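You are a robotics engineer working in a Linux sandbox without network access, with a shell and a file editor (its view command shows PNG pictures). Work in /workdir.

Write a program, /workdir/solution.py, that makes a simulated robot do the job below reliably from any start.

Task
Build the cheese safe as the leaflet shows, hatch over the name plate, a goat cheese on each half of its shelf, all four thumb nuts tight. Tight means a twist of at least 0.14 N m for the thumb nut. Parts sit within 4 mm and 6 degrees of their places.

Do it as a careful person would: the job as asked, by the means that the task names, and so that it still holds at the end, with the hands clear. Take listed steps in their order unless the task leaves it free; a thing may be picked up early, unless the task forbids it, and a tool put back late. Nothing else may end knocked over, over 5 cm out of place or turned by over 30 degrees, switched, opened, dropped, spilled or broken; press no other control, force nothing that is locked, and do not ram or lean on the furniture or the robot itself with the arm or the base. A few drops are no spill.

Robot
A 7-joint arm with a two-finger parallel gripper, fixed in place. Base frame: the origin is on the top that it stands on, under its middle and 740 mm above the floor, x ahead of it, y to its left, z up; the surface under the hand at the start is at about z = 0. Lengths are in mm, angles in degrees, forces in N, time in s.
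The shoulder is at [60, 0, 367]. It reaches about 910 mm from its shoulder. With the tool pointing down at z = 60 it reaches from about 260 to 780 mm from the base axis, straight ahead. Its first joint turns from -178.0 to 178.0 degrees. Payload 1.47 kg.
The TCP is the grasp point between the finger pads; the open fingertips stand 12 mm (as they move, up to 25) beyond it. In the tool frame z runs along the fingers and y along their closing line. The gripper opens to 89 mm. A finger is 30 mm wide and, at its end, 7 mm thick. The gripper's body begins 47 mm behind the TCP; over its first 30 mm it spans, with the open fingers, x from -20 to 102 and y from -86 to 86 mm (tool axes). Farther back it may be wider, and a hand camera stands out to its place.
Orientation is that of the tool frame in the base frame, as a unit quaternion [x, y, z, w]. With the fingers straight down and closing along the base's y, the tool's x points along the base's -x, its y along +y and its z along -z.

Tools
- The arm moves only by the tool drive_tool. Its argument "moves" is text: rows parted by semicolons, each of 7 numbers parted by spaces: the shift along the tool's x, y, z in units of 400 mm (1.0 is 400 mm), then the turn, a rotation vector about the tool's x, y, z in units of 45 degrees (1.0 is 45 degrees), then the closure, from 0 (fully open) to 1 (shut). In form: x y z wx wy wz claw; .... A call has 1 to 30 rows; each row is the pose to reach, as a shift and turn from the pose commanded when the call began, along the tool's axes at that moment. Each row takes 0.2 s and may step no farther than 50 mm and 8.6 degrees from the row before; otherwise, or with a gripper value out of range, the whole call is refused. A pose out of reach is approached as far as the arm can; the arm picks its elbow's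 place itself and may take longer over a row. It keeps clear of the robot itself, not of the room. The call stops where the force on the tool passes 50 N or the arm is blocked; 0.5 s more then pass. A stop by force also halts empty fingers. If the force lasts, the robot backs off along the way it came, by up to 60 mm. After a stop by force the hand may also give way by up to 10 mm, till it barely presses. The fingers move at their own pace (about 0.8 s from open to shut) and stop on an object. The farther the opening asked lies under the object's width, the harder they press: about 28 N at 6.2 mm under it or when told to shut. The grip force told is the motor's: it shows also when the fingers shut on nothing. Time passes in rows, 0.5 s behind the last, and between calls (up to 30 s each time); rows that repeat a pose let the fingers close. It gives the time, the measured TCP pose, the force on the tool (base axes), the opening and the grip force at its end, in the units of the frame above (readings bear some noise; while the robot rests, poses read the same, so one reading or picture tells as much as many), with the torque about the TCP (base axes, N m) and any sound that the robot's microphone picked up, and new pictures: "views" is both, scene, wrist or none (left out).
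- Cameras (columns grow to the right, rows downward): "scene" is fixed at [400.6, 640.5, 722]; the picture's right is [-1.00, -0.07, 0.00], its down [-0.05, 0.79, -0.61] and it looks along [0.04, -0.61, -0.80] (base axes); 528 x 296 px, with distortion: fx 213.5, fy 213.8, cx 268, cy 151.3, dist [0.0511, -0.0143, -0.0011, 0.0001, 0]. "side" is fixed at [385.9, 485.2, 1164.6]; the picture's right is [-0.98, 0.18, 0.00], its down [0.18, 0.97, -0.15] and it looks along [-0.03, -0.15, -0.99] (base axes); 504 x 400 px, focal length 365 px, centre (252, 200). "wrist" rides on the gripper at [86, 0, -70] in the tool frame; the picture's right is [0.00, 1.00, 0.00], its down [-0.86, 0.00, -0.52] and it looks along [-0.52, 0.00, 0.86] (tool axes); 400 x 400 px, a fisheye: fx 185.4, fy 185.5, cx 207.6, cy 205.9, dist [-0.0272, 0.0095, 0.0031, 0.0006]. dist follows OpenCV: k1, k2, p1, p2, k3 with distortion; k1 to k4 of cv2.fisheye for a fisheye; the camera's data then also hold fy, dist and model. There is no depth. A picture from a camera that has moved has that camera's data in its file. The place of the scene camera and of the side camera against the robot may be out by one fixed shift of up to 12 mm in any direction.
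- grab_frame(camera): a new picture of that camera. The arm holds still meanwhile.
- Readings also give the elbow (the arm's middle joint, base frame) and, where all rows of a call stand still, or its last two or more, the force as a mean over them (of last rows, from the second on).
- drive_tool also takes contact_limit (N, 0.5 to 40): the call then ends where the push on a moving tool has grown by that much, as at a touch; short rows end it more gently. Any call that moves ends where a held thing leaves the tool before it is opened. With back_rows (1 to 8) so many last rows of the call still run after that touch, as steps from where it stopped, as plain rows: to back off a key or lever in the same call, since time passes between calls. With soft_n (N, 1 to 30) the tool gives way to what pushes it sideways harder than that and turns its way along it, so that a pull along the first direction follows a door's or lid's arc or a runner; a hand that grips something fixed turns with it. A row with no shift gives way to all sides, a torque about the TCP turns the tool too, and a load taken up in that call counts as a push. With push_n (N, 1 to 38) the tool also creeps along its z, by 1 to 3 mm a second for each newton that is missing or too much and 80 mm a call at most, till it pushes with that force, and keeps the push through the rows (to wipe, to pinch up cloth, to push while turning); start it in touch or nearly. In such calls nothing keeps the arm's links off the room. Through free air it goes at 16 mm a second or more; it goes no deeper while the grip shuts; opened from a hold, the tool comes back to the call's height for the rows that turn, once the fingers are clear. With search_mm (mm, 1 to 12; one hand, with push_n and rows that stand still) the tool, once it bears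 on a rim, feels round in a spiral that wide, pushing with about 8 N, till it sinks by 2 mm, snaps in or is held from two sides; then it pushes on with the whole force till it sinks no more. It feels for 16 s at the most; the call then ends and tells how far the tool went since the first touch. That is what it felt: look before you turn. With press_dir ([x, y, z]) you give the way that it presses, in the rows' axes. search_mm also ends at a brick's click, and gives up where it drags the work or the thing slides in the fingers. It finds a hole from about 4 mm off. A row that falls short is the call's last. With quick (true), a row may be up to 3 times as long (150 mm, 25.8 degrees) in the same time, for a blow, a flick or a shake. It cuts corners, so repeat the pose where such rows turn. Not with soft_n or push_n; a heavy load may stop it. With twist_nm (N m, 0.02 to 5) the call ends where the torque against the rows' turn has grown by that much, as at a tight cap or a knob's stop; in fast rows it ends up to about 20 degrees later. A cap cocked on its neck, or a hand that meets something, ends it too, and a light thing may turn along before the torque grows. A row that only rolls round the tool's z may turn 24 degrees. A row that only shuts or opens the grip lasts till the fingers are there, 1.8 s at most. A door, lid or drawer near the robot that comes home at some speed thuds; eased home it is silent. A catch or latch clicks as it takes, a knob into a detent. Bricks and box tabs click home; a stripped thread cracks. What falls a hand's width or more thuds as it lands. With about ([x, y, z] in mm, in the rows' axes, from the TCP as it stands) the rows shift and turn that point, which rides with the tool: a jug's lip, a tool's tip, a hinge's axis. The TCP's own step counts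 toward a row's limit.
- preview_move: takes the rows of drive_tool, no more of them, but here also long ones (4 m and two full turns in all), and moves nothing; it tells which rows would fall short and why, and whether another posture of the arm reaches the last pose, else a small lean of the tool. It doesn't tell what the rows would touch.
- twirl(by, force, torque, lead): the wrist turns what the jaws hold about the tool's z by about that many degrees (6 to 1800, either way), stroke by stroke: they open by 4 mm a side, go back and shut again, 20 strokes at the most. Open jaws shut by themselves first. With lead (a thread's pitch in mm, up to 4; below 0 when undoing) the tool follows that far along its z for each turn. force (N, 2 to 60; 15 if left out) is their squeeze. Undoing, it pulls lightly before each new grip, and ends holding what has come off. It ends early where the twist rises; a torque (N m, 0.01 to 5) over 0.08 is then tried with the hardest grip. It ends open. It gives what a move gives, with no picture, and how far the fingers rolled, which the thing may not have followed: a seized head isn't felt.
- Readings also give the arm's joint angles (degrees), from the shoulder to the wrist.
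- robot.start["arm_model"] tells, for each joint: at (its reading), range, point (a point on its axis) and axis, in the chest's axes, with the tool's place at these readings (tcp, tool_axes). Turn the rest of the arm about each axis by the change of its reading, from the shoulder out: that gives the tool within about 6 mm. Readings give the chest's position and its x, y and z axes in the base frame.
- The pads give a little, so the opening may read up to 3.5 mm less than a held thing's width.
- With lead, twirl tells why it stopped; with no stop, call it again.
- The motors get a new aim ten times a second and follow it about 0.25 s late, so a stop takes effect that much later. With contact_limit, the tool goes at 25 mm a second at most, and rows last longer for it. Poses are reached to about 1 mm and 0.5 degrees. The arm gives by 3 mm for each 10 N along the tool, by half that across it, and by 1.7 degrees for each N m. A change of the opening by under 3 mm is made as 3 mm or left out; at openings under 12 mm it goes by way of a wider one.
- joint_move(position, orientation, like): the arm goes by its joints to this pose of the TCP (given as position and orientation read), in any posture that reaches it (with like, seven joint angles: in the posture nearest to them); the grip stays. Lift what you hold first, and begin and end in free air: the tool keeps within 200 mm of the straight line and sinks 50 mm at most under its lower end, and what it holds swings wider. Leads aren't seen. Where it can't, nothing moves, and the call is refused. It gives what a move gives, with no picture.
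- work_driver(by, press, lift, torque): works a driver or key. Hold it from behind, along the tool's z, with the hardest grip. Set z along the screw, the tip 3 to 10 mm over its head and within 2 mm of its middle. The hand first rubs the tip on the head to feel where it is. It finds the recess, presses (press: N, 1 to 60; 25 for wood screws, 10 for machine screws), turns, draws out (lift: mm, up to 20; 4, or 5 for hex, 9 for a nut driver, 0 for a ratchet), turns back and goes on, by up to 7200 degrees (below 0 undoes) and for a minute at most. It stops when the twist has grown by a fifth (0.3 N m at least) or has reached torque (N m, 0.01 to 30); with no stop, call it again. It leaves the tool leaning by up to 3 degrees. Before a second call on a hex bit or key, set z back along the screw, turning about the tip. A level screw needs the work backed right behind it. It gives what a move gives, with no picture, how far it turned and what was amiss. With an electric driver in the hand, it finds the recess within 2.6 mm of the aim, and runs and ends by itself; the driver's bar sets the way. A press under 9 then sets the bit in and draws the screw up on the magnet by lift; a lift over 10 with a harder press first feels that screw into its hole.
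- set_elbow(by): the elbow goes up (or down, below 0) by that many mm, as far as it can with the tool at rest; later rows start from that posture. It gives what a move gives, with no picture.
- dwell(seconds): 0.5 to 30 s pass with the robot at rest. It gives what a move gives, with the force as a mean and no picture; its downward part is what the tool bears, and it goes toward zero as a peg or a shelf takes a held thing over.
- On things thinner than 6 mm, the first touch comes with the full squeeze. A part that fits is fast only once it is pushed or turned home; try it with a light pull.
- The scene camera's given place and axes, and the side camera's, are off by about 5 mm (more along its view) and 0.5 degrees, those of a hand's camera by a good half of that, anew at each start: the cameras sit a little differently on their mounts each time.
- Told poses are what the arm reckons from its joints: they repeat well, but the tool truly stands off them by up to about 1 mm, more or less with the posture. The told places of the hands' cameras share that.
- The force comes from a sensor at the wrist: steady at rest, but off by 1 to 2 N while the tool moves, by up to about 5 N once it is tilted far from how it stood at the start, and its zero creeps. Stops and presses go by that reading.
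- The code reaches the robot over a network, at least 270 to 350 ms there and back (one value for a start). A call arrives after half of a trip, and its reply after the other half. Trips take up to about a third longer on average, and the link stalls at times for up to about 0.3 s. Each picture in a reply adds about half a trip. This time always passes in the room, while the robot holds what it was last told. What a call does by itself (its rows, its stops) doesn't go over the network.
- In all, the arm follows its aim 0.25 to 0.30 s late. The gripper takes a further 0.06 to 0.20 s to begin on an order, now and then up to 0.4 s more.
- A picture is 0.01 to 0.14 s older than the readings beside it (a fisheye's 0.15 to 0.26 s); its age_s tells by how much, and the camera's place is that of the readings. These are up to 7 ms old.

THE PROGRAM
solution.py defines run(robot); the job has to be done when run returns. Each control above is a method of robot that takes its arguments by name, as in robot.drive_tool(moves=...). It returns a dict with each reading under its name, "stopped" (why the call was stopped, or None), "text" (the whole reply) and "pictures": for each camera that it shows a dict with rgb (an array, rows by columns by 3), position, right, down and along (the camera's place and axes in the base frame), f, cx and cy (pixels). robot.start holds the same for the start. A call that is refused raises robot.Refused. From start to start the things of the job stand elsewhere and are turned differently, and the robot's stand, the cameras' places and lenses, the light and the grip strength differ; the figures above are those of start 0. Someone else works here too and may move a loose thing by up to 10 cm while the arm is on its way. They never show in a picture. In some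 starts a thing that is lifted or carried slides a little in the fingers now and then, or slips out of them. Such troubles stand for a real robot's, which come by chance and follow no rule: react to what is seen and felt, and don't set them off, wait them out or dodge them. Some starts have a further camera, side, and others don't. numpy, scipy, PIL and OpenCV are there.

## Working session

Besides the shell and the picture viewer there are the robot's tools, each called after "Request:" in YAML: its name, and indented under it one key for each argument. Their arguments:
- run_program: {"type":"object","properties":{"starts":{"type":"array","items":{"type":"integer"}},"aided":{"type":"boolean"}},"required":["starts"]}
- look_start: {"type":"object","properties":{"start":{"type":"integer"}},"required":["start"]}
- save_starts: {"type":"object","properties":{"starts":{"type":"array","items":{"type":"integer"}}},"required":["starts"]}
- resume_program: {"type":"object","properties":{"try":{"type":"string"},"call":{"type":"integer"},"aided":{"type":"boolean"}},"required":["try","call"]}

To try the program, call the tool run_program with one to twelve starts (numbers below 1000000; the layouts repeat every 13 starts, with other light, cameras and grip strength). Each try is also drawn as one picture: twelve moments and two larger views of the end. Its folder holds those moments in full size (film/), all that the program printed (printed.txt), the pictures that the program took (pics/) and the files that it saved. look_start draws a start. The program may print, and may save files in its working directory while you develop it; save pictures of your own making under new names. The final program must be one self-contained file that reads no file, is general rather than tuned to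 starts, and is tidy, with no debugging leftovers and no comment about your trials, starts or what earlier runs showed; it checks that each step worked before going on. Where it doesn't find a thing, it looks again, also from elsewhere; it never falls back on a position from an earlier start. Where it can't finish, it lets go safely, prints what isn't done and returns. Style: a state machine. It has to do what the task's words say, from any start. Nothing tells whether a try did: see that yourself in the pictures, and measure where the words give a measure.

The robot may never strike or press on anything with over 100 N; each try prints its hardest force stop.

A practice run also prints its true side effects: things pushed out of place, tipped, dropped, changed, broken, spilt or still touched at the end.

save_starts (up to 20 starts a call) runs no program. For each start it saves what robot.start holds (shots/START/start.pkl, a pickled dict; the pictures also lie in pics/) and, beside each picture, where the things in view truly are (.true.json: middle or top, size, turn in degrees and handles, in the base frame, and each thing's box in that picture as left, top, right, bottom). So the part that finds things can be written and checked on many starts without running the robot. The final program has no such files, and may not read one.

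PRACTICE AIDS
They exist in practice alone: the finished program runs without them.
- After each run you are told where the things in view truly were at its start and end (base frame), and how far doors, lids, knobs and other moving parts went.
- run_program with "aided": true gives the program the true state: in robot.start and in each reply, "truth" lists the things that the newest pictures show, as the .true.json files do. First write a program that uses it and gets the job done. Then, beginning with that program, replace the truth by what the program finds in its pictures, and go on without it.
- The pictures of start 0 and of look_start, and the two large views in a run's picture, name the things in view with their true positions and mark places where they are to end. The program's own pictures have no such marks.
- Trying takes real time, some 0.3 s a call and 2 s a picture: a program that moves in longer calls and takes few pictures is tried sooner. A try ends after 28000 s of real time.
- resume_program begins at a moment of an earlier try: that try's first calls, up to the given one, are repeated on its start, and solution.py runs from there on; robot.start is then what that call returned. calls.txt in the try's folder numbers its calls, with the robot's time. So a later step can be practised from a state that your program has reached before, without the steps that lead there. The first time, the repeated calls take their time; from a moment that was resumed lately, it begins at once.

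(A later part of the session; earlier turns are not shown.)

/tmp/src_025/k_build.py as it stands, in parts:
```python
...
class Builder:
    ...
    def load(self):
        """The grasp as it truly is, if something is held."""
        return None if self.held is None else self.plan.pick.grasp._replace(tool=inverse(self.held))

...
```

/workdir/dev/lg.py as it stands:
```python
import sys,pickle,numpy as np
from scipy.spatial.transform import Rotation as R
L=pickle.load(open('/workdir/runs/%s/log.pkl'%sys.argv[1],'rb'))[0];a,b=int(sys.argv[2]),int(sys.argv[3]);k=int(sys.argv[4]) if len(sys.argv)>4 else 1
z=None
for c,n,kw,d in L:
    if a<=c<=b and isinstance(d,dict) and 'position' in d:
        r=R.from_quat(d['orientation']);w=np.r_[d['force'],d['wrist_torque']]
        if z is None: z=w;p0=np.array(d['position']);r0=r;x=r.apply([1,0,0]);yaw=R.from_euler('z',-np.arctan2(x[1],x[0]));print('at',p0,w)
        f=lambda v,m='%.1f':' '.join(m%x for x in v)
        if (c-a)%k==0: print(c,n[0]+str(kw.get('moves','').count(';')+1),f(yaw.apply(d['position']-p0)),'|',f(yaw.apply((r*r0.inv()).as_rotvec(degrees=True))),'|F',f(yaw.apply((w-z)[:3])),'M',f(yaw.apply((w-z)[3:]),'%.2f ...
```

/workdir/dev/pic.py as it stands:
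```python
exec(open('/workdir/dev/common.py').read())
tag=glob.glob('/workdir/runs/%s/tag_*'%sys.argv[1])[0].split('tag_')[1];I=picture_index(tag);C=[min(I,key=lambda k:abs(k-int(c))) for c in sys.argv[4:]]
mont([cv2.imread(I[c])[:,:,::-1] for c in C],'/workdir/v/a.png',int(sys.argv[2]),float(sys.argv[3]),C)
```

```bash
cd /workdir; grep -h "soft\|in hand\|plan cheese" runs/025_*/trace.txt | head -0; for r in 65 67 68 69 70 72 75 77; do echo == $r; awk '/plan cheese/{p=1} /placed cheese/{print substr($0,1,90); p=0} p&&/grip|in hand|seat|stopped/{printf "%s | ", substr($0,3,62)}' runs/025_start$r/trace.txt; done; for r in 73 76; do echo == $r;  sed -n '/plan cheese/,$p' runs/025_start$r/trace.txt | grep -v "soft\|^[A-Z]\|carrier" | cut -c1-120 | head -42; done
```

```text
== 65
[1034] grip 49.1 2 (0.4 -0.2 0.1 0.02 0.07 -0.01) | [1039] in hand 0.3 (0.46 0.01 0.12 0 0.97 -0) 49.1 (0.3 0.3 0. | [1041] in hand 0.37 (2.15 -0.07 -1.79 -0 2.32 0.01) 49.1 (0.37 | [1043] in hand 0.47 (2.13 -0.16 -1.69 0.04 1.85 -0.01) 49.1 (0 | [1051] seat True height 0.5 (0 -0.02 0 -0.03 -0 -0) (0.4 0.2 2 |   [1055] placed cheese 0.6 (0.39 -2.41 0.36 -0.06 -0.07 0)
[1080] stopped drive_tool stopped in row 1: the held thing lef | asp: stopped in row 1: the held thing left the tool; the comma | [1105] grip 47.5 15.5 (0.2 0.3 0.1 -0.02 0.01 0) | [1111] in hand 0.47 (-0.74 0.23 0.79 -0.26 -2.63 0) 48.1 (0.46 | [1113] in hand 0.67 (-0.33 0.21 0.38 -0.46 -2.57 -0) 48.1 (0.6 | [1122] seat True height -1.1 (0.04 0.13 0 0.27 -0.06 -0) (-0.5 |   [1126] placed cheese 0.72 (0.4 0.38 -0.9 -0.02 0.1 0)
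== 67
[1052] grip 49.2 3.2 (0 -0.1 0.3 0 0 0) | [1057] in hand 0.25 (-0.63 -0.69 -0.97 -0.02 -1.34 -0) 49.2 (0 | [1059] in hand 0.7 (-0.5 -0.18 0.05 -0.22 -0.64 -0.01) 49.2 (0 | [1068] seat True height -1.1 (-0.03 -0.03 -0 -0.08 0.08 0) (-0 |   [1072] placed cheese 0.71 (-0.15 0.25 -0.77 0.06 0.03 -0)
[1097] grip 48.1 2 (0.1 0.2 0.1 -0.03 0 0.01) | [1104] in hand 0.14 (-0.55 0.03 -0.62 -0.05 0.37 0.01) 48.1 (0 | [1106] in hand 0.28 (-0.56 -0.02 -0.47 -0.05 0.97 0.01) 48.1 ( | [1114] seat True height 0.2 (0.01 0.02 0 0.04 -0.02 -0) (-0.3  |   [1118] placed cheese 0.65 (-0.13 -0.12 -0.02 0.02 -0.11 0)
== 68
[716] grip 49.2 16.4 (-0.4 -0.1 0.8 0.01 -0.02 0) | [717] stopped drive_tool stopped in row 1: the held thing left | asp: stopped in row 1: the held thing left the tool; the comma | [724] in hand 0.13 (-0.85 -0.03 2.91 0.08 -0.71 0) 49.6 (0.13  | [726] in hand 0.29 (-2.17 -0.26 2.69 0.05 -0.94 0.01) 49.6 (0. | [735] seat True height -1.4 (0.06 -0.05 -0 -0.1 -0.12 0) (-0 0 |   [739] placed cheese 0.67 (0.45 0.49 -0.43 0.04 0.05 -0)
[760] grip 49.2 2.3 (0.4 -0.1 0 0.02 0.06 -0.01) | [767] in hand 0.76 (-1.77 -0.16 3.04 0.18 -0.9 -0.02) 49.2 (0. | [769] in hand 0.79 (-1.89 -0.11 2.73 0.25 -0.49 -0.05) 49.2 (0 | [778] seat True height -1.1 (0.13 -0.03 0.05 -0.1 -0.3 0) (-0. |   [782] placed cheese 0.84 (1.64 0.32 0.23 0.14 0.07 0)
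== 69
[829] grip 49.7 2.1 (0.5 0.1 0.2 -0.02 0.04 -0.01) | [834] in hand 0.23 (-1.33 0.03 3.02 -0.07 -0.48 0.01) 49.7 (0. | [836] in hand 0.17 (0.61 0.5 1.39 -0.33 -1.15 0.01) 49.7 (0.17 | [838] in hand 0.32 (-1.22 0.68 2.64 -0.55 -1.91 0.05) 49.7 (0. | [846] seat True height 0.0 (0.1 -0.03 0.01 -0.05 -0.15 0) (-0. |   [850] placed cheese 0.62 (-0.2 2.38 0.41 -0.08 0.03 0)
[872] grip 49.7 2.8 (0.2 -0.1 0.1 0.02 0.03 0) | [879] in hand 0.27 (4.01 -0.44 9.08 0.3 3.76 0.01) 49.7 (0.02  | [881] in hand 0.58 (6.37 -0.33 6.69 0.26 5.27 0.03) 49.7 (0.58 | [883] in hand 0.63 (7.79 -0.32 5.63 0.25 -1.25 0.05) 49.7 (0.6 | [886] in hand 0.48 (7.79 -0.43 6.39 0.29 -1.09 0.02) 49.7 (0.4 | [888] in hand 0.73 (8.22 -0.28 5.3 0.27 -0.68 0.07) 49.7 (0.73 | [895] seat True height 1.5 (0.01 -0.11 -0.01 -0.2 -0.02 -0) (- |   [899] placed cheese 0.75 (-0.41 -0.06 -0.89 -0.07 0.06 -0)
== 70
[758] grip 49.7 2.6 (-0.1 -0.1 -0.2 -0.01 0.01 -0.01) | [762] in hand 0.23 (0.15 0.01 0.31 0.04 -4.35 0) 49.1 (0.22 0. | [764] in hand 0.39 (0.48 -0.41 0.03 0.17 -4.89 0) 49.1 (0.39 0 | [766] in hand 0.64 (0.68 -0.15 -0.5 0.18 -0.58 0) 49.1 (0.63 0 | [775] seat True height -1.1 (0 0.02 0 -0.02 0.04 -0) (-0.1 0.2 |   [779] placed cheese 0.65 (0.24 -0.55 -0.7 0.04 -0.01 0)
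[801] grip 48.4 2 (0.2 -0.2 0 0.02 0.04 0) | [806] in hand 0.48 (-0.68 0.06 0.76 0 -3.48 0) 48.4 (0.48 0.45 | [808] in hand 0.83 (-0.61 -0.01 0.69 0.06 -3.01 0) 48.4 (0.83  | [817] seat True height -1.0 (0.02 0.11 0 0.22 -0.03 0) (0.5 0. |   [821] placed cheese 0.78 (-0.17 0.18 -0.37 -0.03 0.02 0)
== 72
[848] grip 49.6 3 (0 0 -0.2 -0.03 -0.02 -0.01) | [852] in hand 0.4 (-0.23 -0.01 0.93 -0.05 -3.61 0) 49.6 (0.39  | [854] in hand 0.74 (-0.12 -0.13 0.55 0.01 -4.33 0) 49.6 (0.74  | [857] in hand 0.47 (-0 -0.15 0.68 -0.06 -4.4 0) 49.6 (0.47 0.4 | [859] in hand 0.74 (-0.03 -0.13 0.52 -0.09 -4.97 -0) 49.6 (0.7 | [868] seat True height -1.0 (-0.09 -0.01 0 -0.01 0.15 -0) (0 - |   [872] placed cheese 0.78 (-0.11 -0.45 -1.1 0.04 0.07 0)
[896] grip 47.7 12.4 (0.1 -0.1 0.1 0.03 -0.01 0) | [897] stopped drive_tool stopped in row 1: the held thing left | asp: stopped in row 1: the held thing left the tool; the comma | [905] in hand 0.65 (0.16 -0.01 -0.19 -0 -1.28 -0) 48.1 (0.65 0 | [907] in hand 0.79 (0.49 0.02 -0.95 0.01 1 0) 48.1 (0.79 0.79  | [916] seat True height -1.0 (-0.03 -0.03 -0.01 -0.1 0.1 -0) (0 |   [920] placed cheese 0.76 (-0.11 -0.22 -0.39 -0.1 -0.02 0)
== 75
[746] grip 49.5 1.9 (0 -0.3 0.1 0.04 -0.01 0) | [751] in hand 0.16 (-1.35 -0 -3.96 0 2.13 0) 49.5 (0.14 0.16 0 | [753] in hand 0.17 (-0.83 -0.21 -0.65 0 4.34 0.01) 49.5 (0.17  | [756] in hand 0.26 (-0.58 -0.19 -0.55 -0.05 4.16 0.01) 49.5 (0 | [758] in hand 0.08 (-0.58 -0.22 -0.51 -0.03 4.06 0.01) 49.5 (0 | [766] seat True height 0.1 (-0.01 0.01 -0 0.03 0.01 0) (0.1 -0 |   [770] placed cheese 0.66 (0.25 1 0.26 0.02 -0.14 0)
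[791] grip 48.4 2.1 (-0.1 -0.1 0.5 -0.02 -0.02 -0.01) | [795] in hand 0.18 (-0.39 0.35 0.14 -0.03 -3.99 -0) 48.4 (0.15 | [797] in hand 0.58 (0.14 0.05 0.24 0.08 -1.46 0) 48.4 (0.57 0. | [806] seat True height -1.1 (0.02 0.01 -0 0.01 -0.04 0) (-0 0. |   [810] placed cheese 0.66 (0.07 0.82 0.05 0 -0.06 0)
== 77
[717] grip 49.5 2.2 (-0.3 0 0.4 0.01 -0.04 0.01) | [721] in hand 0.42 (-0.97 -0.29 0.99 0.05 -3.29 -0) 49.5 (0.4  | [723] in hand 0.79 (-0.34 -0.02 0.17 -0.1 -3.04 -0.01) 49.5 (0 | [732] seat True height -1.4 (-0.04 -0.05 0 -0.13 0.11 0) (0.2  |   [736] placed cheese 0.77 (0.05 0.1 -0.78 0.09 0.01 0)
[754] grip 49.5 2.1 (0.1 0.4 0.4 -0.04 -0.01 -0.01) | [759] in hand 0.15 (-0.53 0.17 -0.48 0.04 4.04 0) 49.5 (0.13 0 | [761] in hand 0.25 (-2.4 0.39 2.29 0.01 3.71 -0) 49.5 (0.23 0. | [770] seat True height -1.4 (0.1 -0.02 0.04 -0.15 -0.44 0) (-0 |   [774] placed cheese 0.75 (1.65 -0.3 -0.74 -0.06 0.07 -0)
== 73
  [810] plan cheese right cheese cost 2.7 (0 -0 27.21 46.59 -173.87 -0) (391 -74 99)
  [815] last look 0.65 (0.5 1.1)
  [823] grip 49.6 2 (0 -0.1 0.3 0.03 0.02 0.02)
  [828] in hand 0.21 (-0.13 0.22 -3.18 0 -5.27 -0) 49.6 (0.2 0.1 0.21 0.13 0.1 0.09 0.09 0.18 -0.01)
carry: the cheese cannot go to its place as it is held
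  [831] in hand 0.23 (0.48 0.18 -3.21 0.03 -9.83 0) 49.6 (0.23 0.23 0.23 0.12 0.12 0.2 0.22 0.17 0.13)
carry: the cheese cannot go to its place as it is held
  [834] in hand 0.25 (0.53 0.15 -3.22 0.04 -10.11 0) 49.6 (0.25 0.22 0.22 0.23 0.11 0.18 0.21 0.21 0.09)
carry: the cheese cannot go to its place as it is held
  [837] stopped drive_tool stopped in row 3: the force on the tool changed by as much as was asked; the commanded pose n
not done: left cheese, right cheese, upper back screen, upper left screen, upper right screen, roof, front left nut, fro
== 76
  [698] plan cheese left cheese cost 1.7 (-0 0 27.21 155.88 90 0) (443 -33 99)
  [702] last look 0.85 (1.1 1.5)
  [712] grip 49.5 3.2 (0 0 0.1 -0.02 -0.02 -0.01)
  [717] in hand 0.21 (-0.14 0.1 -1.75 0.02 -0.91 -0) 49.5 (0.21 0.2 0.2 0.18 0.06 0.16 0.17 0.16 -0.03)
  [719] in hand 0.27 (-2.3 -0.3 3.3 -0.09 -0.22 0) 49.5 (0.23 0.21 0.14 0.27 0.22 0.2 0.17 0.11 0.24)
  [721] in hand 0.25 (-2.89 -0.28 3.32 -0.17 -0.79 -0) 49.5 (0.25 0.17 0.25 0.24 0.14 0.2 0.16 0.19 0)
  [730] seat True height -1.4 (0 -0 0 0 0 -0) (-0.1 0.1 0.5)
  [734] placed cheese 0.7 (1.44 1.23 -0.01 0.07 -0.03 0)
  [740] refind cheese 0.77 (720.3 -59.1 17.6) (4.5 6.7)
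  [740] plan cheese right cheese cost 2.5 (2.2 3.82 29.97 84.69 -146.69 8.9) (381 -98 99)
  [744] last look 0.64 (0.3 0.9)
  [756] grip 48.8 2.2 (-0.2 -0.1 0.1 0.03 -0.01 0)
  [762] in hand 0.39 (-1.57 0.25 -1.4 -0.1 4.01 -0) 48.8 (0.38 0.39 0.32 0.29 0.33 0.27 0.35 0.27 0.04)
  [764] in hand 0.36 (-0.73 0.57 -1.55 -0.18 7.51 -0.02) 48.8 (0.34 0.36 0.34 0.33 0.29 0.31 0.31 0.28 0.12)
  [766] in hand 0.51 (-2 0.14 -1.6 0.07 12.04 0.01) 48.8 (0.48 0.47 0.44 0.46 0.51 0.42 0.43 0.44 0.01)
  [769] in hand 0.14 (0.88 -0.33 -2.91 0.1 1.14 0.03) 48.8 (0.13 0.12 0.13 0.1 0.08 0.08 0.02 0.14 0.08)
  [771] in hand 0.3 (0.22 -0.01 -2.8 0.06 1.37 0.04) 48.8 (0.3 0.29 0.28 0.25 0.24 0.2 0.24 0.24 0.23)
  [773] in hand 0.59 (0.63 0.1 -2.49 0.02 -4.92 0.05) 48.8 (0.57 0.56 0.58 0.57 0.56 0.59 0.49 0.55 0.07)
carry: the cheese cannot go to its place as it is held
  [777] in hand 0.27 (0.59 0.32 -2.65 0.04 -5.53 0.06) 48.8 (0.27 0.27 0.25 0.25 0.23 0.22 0.25 0.22 0.01)
carry: the cheese cannot go to its place as it is held
  [780] stopped drive_tool stopped in row 3: the force on the tool changed by as much as was asked; the commanded pose n
not done: right cheese, upper back screen, upper left screen, upper right screen, roof, front left nut, front right nut,
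```

```bash
cd /workdir; for r in 65 67 68 69 72 73 76; do echo -n "$r: "; awk '/soft/{printf "%s/%s/%s ", $3,$4,$5} /\] grip 4/{printf "\n    "}' runs/025_start$r/trace.txt; echo; done; python - <<'E'
import pickle
for r,a,b in ((68,710,720),(65,1072,1082),(72,890,900)):
  L=pickle.load(open('/workdir/runs/025_start%d/log.pkl'%r,'rb'))[0]
  for c,n,kw,d in L:
    if a<=c<=b and 'opening' in d: print(r,c,n,kw.get('moves','').count(';')+1,round(88.9*(1-float(kw['moves'].split()[-1])),1) if 'moves' in kw else '',d['opening'],d['finger_force'],d['position'][2],d['force'],(d['stopped'] or '')[:40])
E
sed -n '/plan cheese/,/no part/p' runs/025_start73/trace.txt | cut -c1-120 | grep -v "soft" | head -40
```

```text
65: 50.4/50.5/0 49.7/49.1/0 49/49.1/0.1 48.3/49.1/2 
    50.4/50.8/0 49.7/49.7/0.1 49/48.9/0 48.3/48.1/0.5 47.6/48.3/0.7 50.4/50.8/0.2 49.7/49.7/0 49/48.9/0.1 48.3/48.9/0.1 47.6/48.3/1 46.9/47.5/15.5 
    
67: 50.4/50.4/0.1 49.7/49.2/0 49/49.2/0.1 48.3/49.2/1.8 47.6/49.2/3.2 
    50.4/50.8/0.2 49.7/49.7/0.1 49/48.8/0.1 48.3/48.8/0 47.6/48.1/0.7 46.9/48.1/2 
    
68: 50.4/50.3/0 49.7/49.6/0.2 49/49.6/0.3 48.3/49.2/16.4 
    50.4/50/0.1 49.7/50/0 49/49.2/0.4 48.3/49.2/2.3 
    
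69: 50.4/50.4/0 49.7/49.7/0.5 49/49.7/2.1 
    50.4/50.4/0.8 49.7/49.9/1 49/49.7/1.6 48.3/49.7/2.8 
    
72: 50.4/50.3/0.1 49.7/50/1.3 49/49.6/3 
    50.4/50.3/0 49.7/49.6/0 49/48.5/0.1 48.3/48.5/0.1 47.6/48.1/1.3 46.9/47.7/12.4 
    
73: 50.4/50.4/0 49.7/49.6/0.8 49/49.6/2 
    
76: 50.4/50.4/0.1 49.7/49.5/0.8 49/49.5/1.6 48.3/49.5/3.2 
    50.4/49.9/0.1 49.7/49.9/0.1 49/49.3/0 48.3/48.8/1.2 47.6/48.8/2.2 
    
68 710 drive_tool 1 50.4 50.3 0.0 31.1 [-0.3, 0.1, -0.2] 
68 711 drive_tool 1 53.7 53.3 0.1 31.0 [-0.3, 0.0, -0.2] 
68 712 drive_tool 1 49.7 49.6 0.2 31.0 [-0.2, 0.0, -0.3] 
68 713 drive_tool 1 53.0 53.6 0.1 31.0 [-0.3, 0.0, 0.1] 
68 714 drive_tool 1 49.0 49.6 0.3 31.0 [-0.4, 0.3, -0.3] 
68 715 drive_tool 1 52.3 52.5 0.2 31.0 [-0.3, -0.1, -0.3] 
68 716 drive_tool 1 48.3 49.2 16.4 31.1 [-0.4, 0.1, 0.7] 
68 717 drive_tool 1 48.3 49.6 3.8 31.2 [-0.2, -0.1, 0.2] stopped in row 1: the held thing left th
68 718 drive_tool 1 48.3 49.6 3.1 31.2 [0.0, 0.1, -0.2] 
68 719 drive_tool 8 48.3 49.6 2.9 38.8 [-0.4, 0.1, -0.5] 
68 720 drive_tool 30 48.3 49.6 3.1 238.7 [-0.1, 0.3, -0.6] 
65 1072 drive_tool 1 49.7 49.7 0.1 30.7 [0.6, -0.6, 1.1] 
65 1073 drive_tool 1 53.0 52.9 0.1 30.6 [0.4, -0.6, 1.3] 
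65 1074 drive_tool 1 49.0 48.9 0.0 30.6 [0.6, -0.7, 1.1] 
65 1075 drive_tool 1 52.3 51.6 0.0 30.6 [0.4, -0.8, 1.2] 
65 1076 drive_tool 1 48.3 48.1 0.5 30.6 [0.6, -0.8, 1.0] 
65 1077 drive_tool 1 51.6 52.1 0.0 30.6 [0.5, -0.7, 1.2] 
65 1078 drive_tool 1 47.6 48.3 0.7 30.6 [0.4, -0.8, 1.1] 
65 1079 drive_tool 1 50.9 51.3 0.0 30.5 [0.7, -0.6, 1.3] 
65 1080 drive_tool 1 46.9 48.3 3.7 30.7 [0.9, -0.5, 1.6] stopped in row 1: the held thing left th
65 1081 drive_tool 1 46.9 48.1 2.7 30.7 [0.9, -0.5, 1.2] 
65 1082 drive_tool 1 64.0 63.7 0.0 30.6 [0.7, -0.5, 1.3] 
72 890 drive_tool 1 49.0 48.5 0.1 35.1 [-0.4, -0.3, 0.5] 
72 891 drive_tool 1 52.3 52.5 0.1 35.1 [-0.4, -0.4, 0.6] 
72 892 drive_tool 1 48.3 48.5 0.1 35.1 [-0.3, -0.4, 0.5] 
72 893 drive_tool 1 51.6 51.4 0.0 35.1 [-0.2, -0.4, 0.5] 
72 894 drive_tool 1 47.6 48.1 1.3 35.1 [-0.5, -0.3, 0.4] 
72 895 drive_tool 1 50.9 50.7 0.0 35.1 [-0.3, -0.5, 0.5] 
72 896 drive_tool 1 46.9 47.7 12.4 35.2 [-0.3, -0.3, 0.6] 
72 897 drive_tool 1 46.9 48.1 2.4 35.2 [-0.4, -0.3, 0.5] stopped in row 1: the held thing left th
72 898 drive_tool 1 46.9 48.1 3.2 35.2 [-0.4, -0.5, 0.5] 
72 899 drive_tool 8 46.9 48.1 3.4 43.7 [-0.4, -0.7, -0.1] 
72 900 drive_tool 30 46.9 48.1 3.3 243.4 [-0.2, -0.6, -0.3] 
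  [810] plan cheese right cheese cost 2.7 (0 -0 27.21 46.59 -173.87 -0) (391 -74 99)
GRASP call 810 t 1378 cpu 92
  [815] last look 0.65 (0.5 1.1)
  [823] grip 49.6 2 (0 -0.1 0.3 0.03 0.02 0.02)
CARRY call 825 t 1415 cpu 92
  [828] in hand 0.21 (-0.13 0.22 -3.18 0 -5.27 -0) 49.6 (0.2 0.1 0.21 0.13 0.1 0.09 0.09 0.18 -0.01)
  [828] carrier 0.79 (0.38 -0.5 0.05 0.01 0.17 0.45)
carry: the cheese cannot go to its place as it is held
RECOVER call 828 t 1418 cpu 92
CARRY call 829 t 1420 cpu 92
  [831] in hand 0.23 (0.48 0.18 -3.21 0.03 -9.83 0) 49.6 (0.23 0.23 0.23 0.12 0.12 0.2 0.22 0.17 0.13)
  [831] carrier 0.8 (-0.9 0.56 -0.09 -0.03 0.04 -0.36)
carry: the cheese cannot go to its place as it is held
RECOVER call 831 t 1421 cpu 93
CARRY call 832 t 1423 cpu 93
  [834] in hand 0.25 (0.53 0.15 -3.22 0.04 -10.11 0) 49.6 (0.25 0.22 0.22 0.23 0.11 0.18 0.21 0.21 0.09)
  [834] carrier 0.79 (-0.03 0.01 -0.02 -0 0.03 0.01)
carry: the cheese cannot go to its place as it is held
RECOVER call 834 t 1424 cpu 93
PARK call 835 t 1426 cpu 93
RETIRE call 835 t 1426 cpu 96
  [837] stopped drive_tool stopped in row 3: the force on the tool changed by as much as was asked; the commanded pose n
not done: left cheese, right cheese, upper back screen, upper left screen, upper right screen, roof, front left nut, fro
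```

```bash
cd /workdir; sed -n '/plan shelf/,/plan cheese/p' runs/025_start73/trace.txt | cut -c1-130 | grep -v "^[A-Z]\|fixture\|leads" | head -60; python dev/lg.py 025_start73 596 625 | cut -c1-120
```

```text
  [592] plan shelf None cost 4.4 (10.36 0 31.02 173.03 -0 -49.61) (240 -280 0)
  [596] last look 0.87 (0.5 0.1)
  [599] grip 80 27.4 (0.6 0.1 0.3 0.01 -0.05 0.02)
  [606] in hand 0.72 (-0.1 0.2 -0.79 -0.21 -0.49 -0.03) 80 (0.72 0.4 0.36 0.47 0.4 0.33 0.38 0.31 0.33)
  [607] stopped drive_tool stopped in row 30: the force on the tool changed by as much as was asked; the commanded pose now lies o
carry: stopped in row 30: the force on the tool changed by as much as was asked; the commanded pose now lies on the row's line, as
  [613] in hand 0.71 (-0.67 0.34 -1.21 -0.71 -8.82 -0.09) 80 (0.54 0.51 0.47 0.34 0.25 0.55 0.41 0.71 0.25)
  [615] in hand 0.74 (-0.69 0.31 -1.16 -0.42 -8.9 0) 80 (0.74 0.39 0.73 0.64 0.45 0.39 0.4 0.35 0.32)
  [616] stopped drive_tool stopped in row 30: the force on the tool changed by as much as was asked; the commanded pose now lies o
carry: stopped in row 30: the force on the tool changed by as much as was asked; the commanded pose now lies on the row's line, as
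  [622] in hand 0.67 (-0.92 0.33 -0.18 -0.84 -16.97 -0.24) 80 (0.48 0.39 0.52 0.35 0.31 0.51 0.33 0.67 0.33)
  [624] in hand 0.76 (-0.93 0.44 0.46 -0.4 -16.62 -0.23) 80 (0.76 0.54 0.65 0.71 0.53 0.44 0.45 0.4 0.36)
  [625] stopped drive_tool stopped in row 30: the force on the tool changed by as much as was asked; the commanded pose now lies o
carry: stopped in row 30: the force on the tool changed by as much as was asked; the commanded pose now lies on the row's line, as
  [631] in hand 0.73 (-1.5 0.31 0.89 -0.67 -24.14 -0.24) 80 (0.48 0.48 0.72 0.33 0.41 0.37 0.34 0.73 0.36)
  [633] in hand 0.76 (-1.44 0.43 0.76 -0.47 -24.26 -0.28) 80 (0.76 0.76 0.63 0.35 0.36 0.42 0.39 0.5 0.32)
  [634] stopped drive_tool stopped in row 30: the force on the tool changed by as much as was asked; the commanded pose now lies o
carry: stopped in row 30: the force on the tool changed by as much as was asked; the commanded pose now lies on the row's line, as
  [640] in hand 0.8 (-1.64 0.11 1.29 -0.63 -31.85 -0.37) 80 (0.39 0.32 0.8 0.4 0.27 0.8 0.3 0.8 0.3)
  [642] in hand 0.86 (-1.68 0.2 1.24 -0.97 -31.81 -0.54) 80 (0.86 0.86 0.86 0.54 0.38 0.42 0.35 0.76 0.38)
  [643] stopped drive_tool stopped in row 30: the force on the tool changed by as much as was asked; the commanded pose now lies o
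carry: stopped in row 30: the force on the tool changed by as much as was asked; the commanded pose now lies on the row's line, as
  [649] in hand 0.83 (-2.13 0.14 1.3 -0.67 -39.95 -0.61) 80 (0.83 0.21 0.82 0.82 0.2 0.83 0.18 0.82 0.37)
  [651] in hand 0.83 (-2.03 0.16 1.25 -0.48 -40.01 -0.6) 80 (0.83 0.83 0.83 0.32 0.33 0.41 0.39 0.83 0.36)
  [652] stopped drive_tool stopped in row 30: the force on the tool changed by as much as was asked; the commanded pose now lies o
carry: stopped in row 30: the force on the tool changed by as much as was asked; the commanded pose now lies on the row's line, as
  [658] in hand 0.83 (-2.4 0.17 1.2 -0.81 -48 -0.65) 80 (0.83 0.27 0.83 0.43 0.27 0.83 0.19 0.83 0.28)
  [661] in hand 0.81 (-1.91 0.16 0.47 -0.37 -48.46 -0.78) 80 (0.81 0.81 0.81 0.46 0.47 0.42 0.39 0.81 0.28)
  [662] stopped drive_tool stopped in row 20: the force on the tool changed by as much as was asked; the commanded pose now lies o
carry: stopped in row 20: the force on the tool changed by as much as was asked; the commanded pose now lies on the row's line, as
  [667] in hand 0.8 (-1.72 -0.34 -0.38 -0.02 -41.39 -0.36) 80 (0.8 0.8 0.8 0.25 0.32 0.17 0.8 0.27 0.25)
  [669] in hand 0.81 (-1.76 -0.42 -0.41 -0.19 -41.52 -0.38) 80 (0.81 0.81 0.81 0.46 0.43 0.4 0.54 0.81 0.38)
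  [671] in hand 0.79 (-1.83 -0.24 -0.22 -0.16 -41.18 -0.48) 80 (0.79 0.79 0.79 0.36 0.39 0.33 0.6 0.79 0.42)
  [677] rest True 3.6 (-0.6 0.5 1.1)
  [677] seat True height 3.6 (-0.43 0.31 0.07 0.37 -0.07 0.53) (-0.6 0.5 1.1)
no part of this step can be taken
  [753] refind shelf 0.85 (239.3 -276.3 17.8) (1 0.8)
  [753] plan shelf shelf cost 4.7 (0 0 38 -122.05 122.05 10.68) (363 -110 92)
  [758] last look 0.93 (0.7 0.8)
  [761] grip 12 28 (-0.2 0 0.1 -0.02 0.04 0)
  [768] in hand 0.79 (-0.23 0.32 -0.27 0.02 0.25 0.03) 12 (0.78 0.79 0.78 0.79 0.43 0.32 0.34 0.53 0.25)
  [768] carrier 0.82 (-0 -0.77 -0.71 0.02 -0.15 0.24)
  [770] in hand 0.82 (-0.29 0.33 -0.17 0.13 0.03 0.02) 12 (0.82 0.82 0.82 0.82 0.45 0.32 0.3 0.59 0.27)
  [770] carrier 0.83 (-0.12 0.21 -0.15 0.01 -0.1 0.03)
  [801] rest True -0.9 (-0.2 0.9 6.3)
  [801] seat True height -0.9 (-0.12 2.01 0.03 0.56 -0.09 -0.13) (-0.2 0.9 6.3)
  [805] placed shelf 0.74 (-0.49 0.21 -0.57 -0.8 -0.39 0.09)
  [810] refind cheese 0.84 (697.3 -73.6 15.3) (1.2 4.7)
  [810] plan cheese right cheese cost 2.7 (0 -0 27.21 46.59 -173.87 -0) (391 -74 99)
at [ 831.7 -148.8   62. ] [ 0.2   0.2   0.   -0.01  0.01 -0.03]
597 d1 0.0 0.0 0.0 | 0.0 0.0 0.0 |F 0.0 0.0 0.0 M 0.00 0.00 0.00 88.8 
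598 d9 -18.5 0.5 -32.1 | -0.0 -0.2 0.1 |F 0.0 0.0 -0.2 M 0.01 0.01 -0.01 88.8 
599 d1 -18.7 0.2 -31.6 | 0.0 -0.0 0.0 |F -0.4 -0.5 0.1 M -0.03 0.04 0.01 80.0 
600 d1 -18.7 0.0 -31.2 | 0.0 -0.0 0.0 |F 0.0 0.1 -0.3 M -0.01 0.09 0.00 80.0 
601 d22 -19.1 -0.2 188.4 | -0.1 -0.3 0.1 |F -0.2 0.2 -1.3 M -0.04 -0.01 0.02 80.0 
602 j1 -23.1 185.1 275.6 | -25.4 -5.0 -59.8 |F -0.0 -0.6 -1.2 M 0.04 0.03 -0.01 80.0 
603 j1 50.1 349.6 337.8 | -47.0 -3.1 -121.4 |F 0.1 -0.1 -1.1 M 0.03 -0.00 0.00 80.0 
604 j1 174.6 458.2 369.4 | 52.9 -6.4 156.3 |F -0.3 0.0 -0.9 M 0.02 -0.05 0.01 80.0 
605 j1 335.5 517.1 269.1 | -0.4 -0.1 74.5 |F -0.1 -0.1 -0.9 M 0.04 -0.01 0.02 80.0 
607 d30 333.6 518.4 -18.4 | -0.2 -0.3 74.4 |F -0.2 0.2 1.1 M -0.13 -0.04 -0.01 80.0 stopped in row 30: the force o
608 d1 333.7 518.3 -18.3 | -0.2 -0.3 74.4 |F -0.3 0.0 0.5 M -0.08 -0.03 -0.01 80.0 
609 d8 333.8 517.6 -11.0 | 0.1 -0.5 74.4 |F -0.1 0.1 -1.2 M -0.00 -0.01 0.02 80.0 
610 d30 335.0 516.6 189.5 | 0.1 -0.5 74.4 |F -0.0 -0.1 -1.4 M 0.01 0.01 0.00 80.0 
611 d12 335.7 515.8 270.0 | 0.1 -0.5 74.4 |F -0.1 0.0 -1.1 M 0.01 -0.01 0.02 80.0 
612 j1 335.3 516.8 269.3 | -0.5 -0.2 74.4 |F -0.3 0.0 -1.3 M -0.01 -0.04 0.03 80.0 
614 j1 334.0 515.2 268.3 | 6.0 -7.3 73.8 |F -0.2 0.2 -1.4 M -0.03 -0.03 0.03 80.0 
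616 d30 335.0 516.3 -17.4 | 5.3 -7.5 74.5 |F -0.4 -0.5 0.3 M 0.10 -0.11 0.02 80.0 stopped in row 30: the force o
617 d1 335.0 516.5 -17.3 | 5.4 -7.6 74.3 |F -0.2 -0.6 0.3 M 0.10 -0.07 0.00 80.0 
618 d8 335.7 516.3 -9.1 | 5.4 -7.5 74.4 |F 0.2 0.2 -1.4 M -0.03 0.04 0.00 80.0 
619 d30 335.7 515.1 190.6 | 5.4 -7.5 74.4 |F 0.2 0.1 -1.0 M -0.01 0.04 0.00 80.0 
620 d12 336.1 514.7 270.5 | 5.4 -7.5 74.4 |F 0.2 -0.1 -1.4 M 0.02 0.04 0.01 80.0 
621 j1 334.2 515.3 268.6 | 5.8 -7.1 74.1 |F -0.1 0.3 -1.3 M -0.04 -0.02 0.02 80.0 
623 j1 333.6 513.9 270.3 | 11.2 -14.3 73.2 |F -0.1 -0.4 -1.2 M 0.06 -0.01 0.01 80.0 
625 d30 333.5 515.7 -16.3 | 10.5 -13.9 73.4 |F -0.1 0.1 1.1 M -0.06 -0.07 0.02 80.0 stopped in row 30: the force o
```

```bash
cd /workdir; python dev/pic.py 025_start73 4 1 606 615 669 753 && echo ok
```

```text
ok
```

View /workdir/v/a.png

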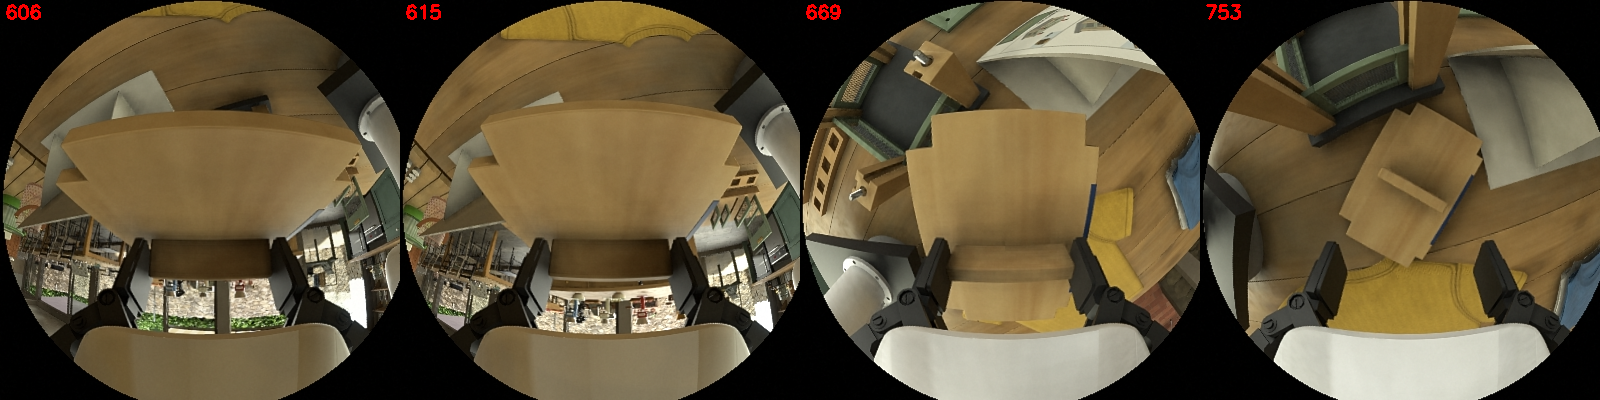

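```bash
cd /workdir; f(){ awk -v a=$2 -v b=$3 '/^[A-Z]+ call/{c=$3} c>=a&&c<=b' runs/025_start$1/trace.txt | grep -v "soft\|fixture\|\] carrier\|\] twist\|\] pull" | cut -c1-${4:-125}; echo; }; f 65 880 1010 | head -30; f 65 1750 1880 | head -30; f 67 1900 2010 | head -30
```

```text
INSERT call 884 t 1564 cpu 128
  [892] rest True 0.7 (0.1 0.7 3.3)
  [892] seat True height 0.7 (-0.04 0.05 0.02 0.07 0.05 0.05) (0.1 0.7 3.3)
RELEASE call 893 t 1574 cpu 128
CHOOSE call 895 t 1579 cpu 128
no part of this step can be taken
SURVEY call 895 t 1579 cpu 130
INSPECT call 958 t 1663 cpu 134
CHOOSE call 958 t 1663 cpu 134
LOCATE call 958 t 1663 cpu 137
  [966] refind shelf 0.78 (-160.6 -296.3 16.9) (1.3 0.5)
  [966] plan shelf shelf cost 0.7 (0 0 38 127.28 127.28 0) (360 185 92)
GRASP call 966 t 1684 cpu 138
  [970] last look 0.9 (0.5 0.3)
  [973] grip 11.9 28.3 (0 -0.3 -0.2 0.03 -0.01 0)
CARRY call 975 t 1709 cpu 139
  [981] in hand 0.83 (0.19 -0.17 -0.53 -0.26 -0.76 -0.06) 11.9 (0.82 0.83 0.83 0.83 0.55 0.83 0.37 0.56 0.3)
  [983] in hand 0.86 (0.2 -0.14 -0.52 -0.28 -0.77 -0.03) 11.9 (0.86 0.86 0.86 0.85 0.79 0.86 0.35 0.56 0.24)
INSERT call 984 t 1726 cpu 140
  [1011] rest True -1.6 (1 0.7 4.1)
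  [1011] seat True height -1.6 (0.7 -0.16 -0 -0.29 -0.53 0.13) (1 0.7 4.1)

TIGHTEN call 1762 t 3094 cpu 194
  [1763] twirl 1100 (1.6 -25.3 50.1 154.9 27.8 45.2 164.4) (0.9 -0.8 1.8 0.19 0.06 -0.03) 2.74
  [1765] stopped twirl the twist at the wrist rose to the torque asked for
  [1765] twirl 745 (24.4 -18.3 26.4 155.9 12.6 41 38.6) (1 -0.8 1.6 0.19 0.08 -0.01) 2.38
RELEASE call 1768 t 3234 cpu 194
CHECK call 1770 t 3237 cpu 194
  [1771] placed nut 0.76 (0.76 0.04 0.02 0.02 0.02 0.05)
CHOOSE call 1771 t 3237 cpu 194
no part of this step can be taken
SURVEY call 1771 t 3237 cpu 198
  [1830] leads nut ((0.84 (567 340 9)) (0.81 (412 342 9)) (0.24 (103 -275 9)) (0.26 (427 -268 9)) (0.04 (262 -285 10)) (0.04 
INSPECT call 1830 t 3313 cpu 203
  [1835] refind nut 0.75 (568.2 341.3 9.4) (3 5.3)
INSPECT call 1835 t 3326 cpu 204
  [1841] refind nut 0.79 (411.7 342.7 9.7) (0.7 1.5)
INSPECT call 1841 t 3336 cpu 204
CHOOSE call 1841 t 3336 cpu 204
LOCATE call 1841 t 3336 cpu 206
  [1849] refind nut 0.77 (411.5 342.6 9.7) (0.6 2)
  [1849] plan nut None cost 4.4 (-19.97 0.02 36.1 0.06 145 -0.02) (300 380 0)
GRASP call 1849 t 3354 cpu 208
  [1855] last look 0.77 (0.7 1.1)
  [1858] grip 19.7 27.5 (-0.1 0.4 0.3 -0.03 0.03 -0.03)
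CARRY call 1860 t 3384 cpu 208
INSERT call 1866 t 3400 cpu 208
  [1882] rest True 1.4 (-0.4 0.1 2.7)
  [1882] seat True height 1.4 (0.48 -0.07 -0.51 -0.18 -1.06 0.12) (-0.4 0.1 2.7)

TIGHTEN call 1915 t 3348 cpu 140
  [1916] twirl 1070 (-11.4 -1.2 -6.8 140 0.1 40.8 156.2) (-0.2 0.2 -1.2 -0.02 -0.07 -0.03) 3.34
  [1918] stopped twirl the twist at the wrist rose to the torque asked for
  [1918] twirl 797 (-9.5 -0.7 -8.7 139.8 0.3 40.8 5.6) (-0.1 0.6 -1.1 -0.09 -0.05 -0.03) 2.87
RELEASE call 1921 t 3489 cpu 140
CHECK call 1923 t 3492 cpu 140
  [1924] placed nut 0.78 (-0.02 0.68 -1.38 0.01 0.03 -0.02)
CHOOSE call 1924 t 3492 cpu 140
no part of this step can be taken
SURVEY call 1924 t 3492 cpu 140
  [1985] leads nut ((0.86 (80 460 14)) (0.05 (-91 -404 10)) (0.29 (150 -414 9)) (0.03 (-59 -406 10)) (0.03 (34 -404 10)) (0.0
INSPECT call 1985 t 3566 cpu 145
  [1990] refind nut 0.84 (80.4 460.1 13.9) (0.5 0)
INSPECT call 1990 t 3578 cpu 146
CHOOSE call 1990 t 3578 cpu 146
LOCATE call 1990 t 3578 cpu 148
  [1994] refind nut 0.82 (80.4 460.2 13.9) (0.1 0)
  [1994] plan nut back right nut cost 1.3 (0 0 32 127.28 127.28 0) (321 0 175)
GRASP call 1994 t 3585 cpu 151
  [1998] last look 0.84 (0.5 0)
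  [2000] centre 165
  [2005] grip 19.1 21.9 (0.2 0.1 0 0.02 -0.01 0)
CARRY call 2007 t 3624 cpu 151
```

```bash
cd /workdir; f(){ awk -v a=$2 -v b=$3 '/^[A-Z]+ call/{c=$3} c>=a&&c<=b' runs/025_start$1/trace.txt | grep -v "^[A-Z]\|soft\|fixture\|\] carrier\|\] twist\|\] pull\|in hand\|\] rest\|last look\|\] grip\|leads" | cut -c1-${4:-105}; echo; }; f 65 640 895;  f 65 1550 1771; f 67 1520 1924 | grep -v "twirl\|nut at\|centre"
```

```text
  [665] refind base 0.49 (360 184.8 94.4) (0.3 0.1)
  [679] refind base 0.48 (360 184.8 94.3) (0.1 0)
  [692] refind base 0.46 (360.3 184.3 94.4) (0.7 0.6)
  [704] refind base 0.48 (360.1 184.6 94.6) (0.3 0.5)
  [718] refind base 0.49 (360.1 184.8 94.5) (0.3 0.1)
  [730] refind base 0.49 (360.2 184.9 94.6) (0.2 0.1)
  [743] refind base 0.47 (360 184.7 94.3) (0.4 0.2)
  [757] refind base 0.48 (360.2 184.8 94.7) (0.5 0.2)
  [769] refind base 0.48 (359.9 184.6 94.4) (0.4 0.2)
  [783] refind base 0.48 (360.3 184.9 94.5) (0.6 0.2)
  [796] refind base 0.48 (359.8 184.6 94.5) (0.8 0.2)
  [810] refind base 0.48 (360 184.7 94.4) (0.3 0.1)
  [823] refind base 0.49 (360.5 184.9 94.6) (0.5 0.1)
  [837] refind base 0.47 (359.7 184.8 94) (0.8 0.1)
  [850] refind base 0.48 (360.3 184.8 94.6) (0.6 0.2)
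  [861] refind base 0.47 (360 184.4 94.4) (0.4 0.3)
  [876] refind base 0.48 (360.2 185 94.8) (0.8 0.4)
  [892] seat True height 0.7 (-0.04 0.05 0.02 0.07 0.05 0.05) (0.1 0.7 3.3)
no part of this step can be taken

  [1573] seat True height 1.6 (0.06 0.01 -0.03 0.05 -0.03 0.12) (0.1 -0.1 1.5)
  [1582] refind nut 0.84 (-221 360.7 14) (1.2 90)
  [1582] plan nut front left nut cost 3.2 (0 0 32 90 155.88 0) (450 247 175)
  [1589] centre 205
  [1634] nut at True 6.69 (2.81 1.09 5.19) (0 0) (0.11 -0.1) 255 75
  [1646] twirl 1070 (30.7 7.8 1.6 128.8 0.2 42.9 156.9) (0.9 -0.9 2.4 0.18 0.08 -0.02) 4.72
  [1648] stopped twirl the twist at the wrist rose to the torque asked for
  [1648] twirl 771 (16.6 7.8 15.9 129.3 -2.7 42.1 -9.9) (0.6 -0.6 2.2 0.13 0.02 -0.02) 1.74
  [1654] placed nut 0.81 (-0.2 -0.38 0.37 -0 -0.03 -0.07)
  [1659] refind nut 0.81 (296.8 489.8 9.8) (0.5 0.8)
  [1659] plan nut None cost 5.3 (-22.19 -0 30.07 -159.66 -0.01 -83.11) (300 420 0)
  [1692] seat True height 0.9 (0.09 0.07 0.01 0.03 -0.02 -0.16) (-0.2 -0.6 3.1)
  [1700] refind nut 0.82 (299.1 420.3 14) (1 180)
  [1700] plan nut front right nut cost 0.8 (0 0 32 180 0 0) (270 247 175)
  [1707] centre 230
  [1751] nut at True 5.33 (4.22 -0 3.77) (0 0) (0.12 0.05) 35 295
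  [1763] twirl 1100 (1.6 -25.3 50.1 154.9 27.8 45.2 164.4) (0.9 -0.8 1.8 0.19 0.06 -0.03) 2.74
  [1765] stopped twirl the twist at the wrist rose to the torque asked for
  [1765] twirl 745 (24.4 -18.3 26.4 155.9 12.6 41 38.6) (1 -0.8 1.6 0.19 0.08 -0.01) 2.38
  [1771] placed nut 0.76 (0.76 0.04 0.02 0.02 0.02 0.05)
no part of this step can be taken

  [1534] placed roof 0.81 (-0.22 -0.22 -0.62 -0.27 -0.83 0.27)
  [1542] refind nut 0.81 (614.3 17.2 9.6) (0.7 1.9)
  [1542] plan nut None cost 4.1 (-17.73 -0 16 -127.27 -0.02 -127.27) (546 -240 9)
  [1574] seat True height -0.4 (-0.08 -0.02 0.01 -0.03 0.16 -0) (-0.5 0.5 2.8)
  [1581] refind nut 0.8 (559.8 -238.2 9.6) (1.4 1.7)
  [1581] plan nut None cost 5.5 (-22.19 0 30.07 159.66 -0 83.11) (540 -240 0)
  [1615] seat True height 0.3 (-0.02 0.02 0.02 0.01 0.05 0.03) (0.2 0.3 1.2)
  [1623] refind nut 0.76 (540 -240.6 14.2) (0.6 150)
  [1623] plan nut front left nut cost 0.5 (0 0 32 180 0 0) (536 -37 174)
  [1694] placed nut 0.78 (0.33 1.3 -2.01 -0.03 -0.02 -0.01)
  [1699] refind nut 0.79 (572.4 156.3 9.6) (0.6 0.4)
  [1699] plan nut None cost 4.9 (-22.19 0.01 30.07 159.66 -0.02 83.11) (500 160 0)
  [1733] seat True height 1.0 (0.06 -0.16 0.1 -0.25 -0.03 0.26) (-1.3 -0.1 3.3)
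  [1741] refind nut 0.78 (500.4 159.9 14) (0.5 90)
  [1741] plan nut front right nut cost 0.8 (0 0 32 180 0 0) (407 88 175)
  [1810] placed nut 0.77 (0.39 0.35 -1.12 0 0.05 0.02)
  [1815] refind nut 0.79 (586.1 221.1 9.4) (0.3 0.6)
  [1815] plan nut None cost 5.0 (-22.19 -0.01 30.07 -159.65 -0.03 -83.11) (520 160 0)
  [1847] seat True height 1.5 (0.42 -0.05 -0.21 -0.07 -0.6 -0.01) (-0.2 -0.4 1.9)
  [1856] refind nut 0.79 (520.4 161.1 13.9) (1.2 150)
  [1856] plan nut back left nut cost 0.9 (0 0 32 180 0 0) (449 -127 174)
  [1924] placed nut 0.78 (-0.02 0.68 -1.38 0.01 0.03 -0.02)
no part of this step can be taken
```

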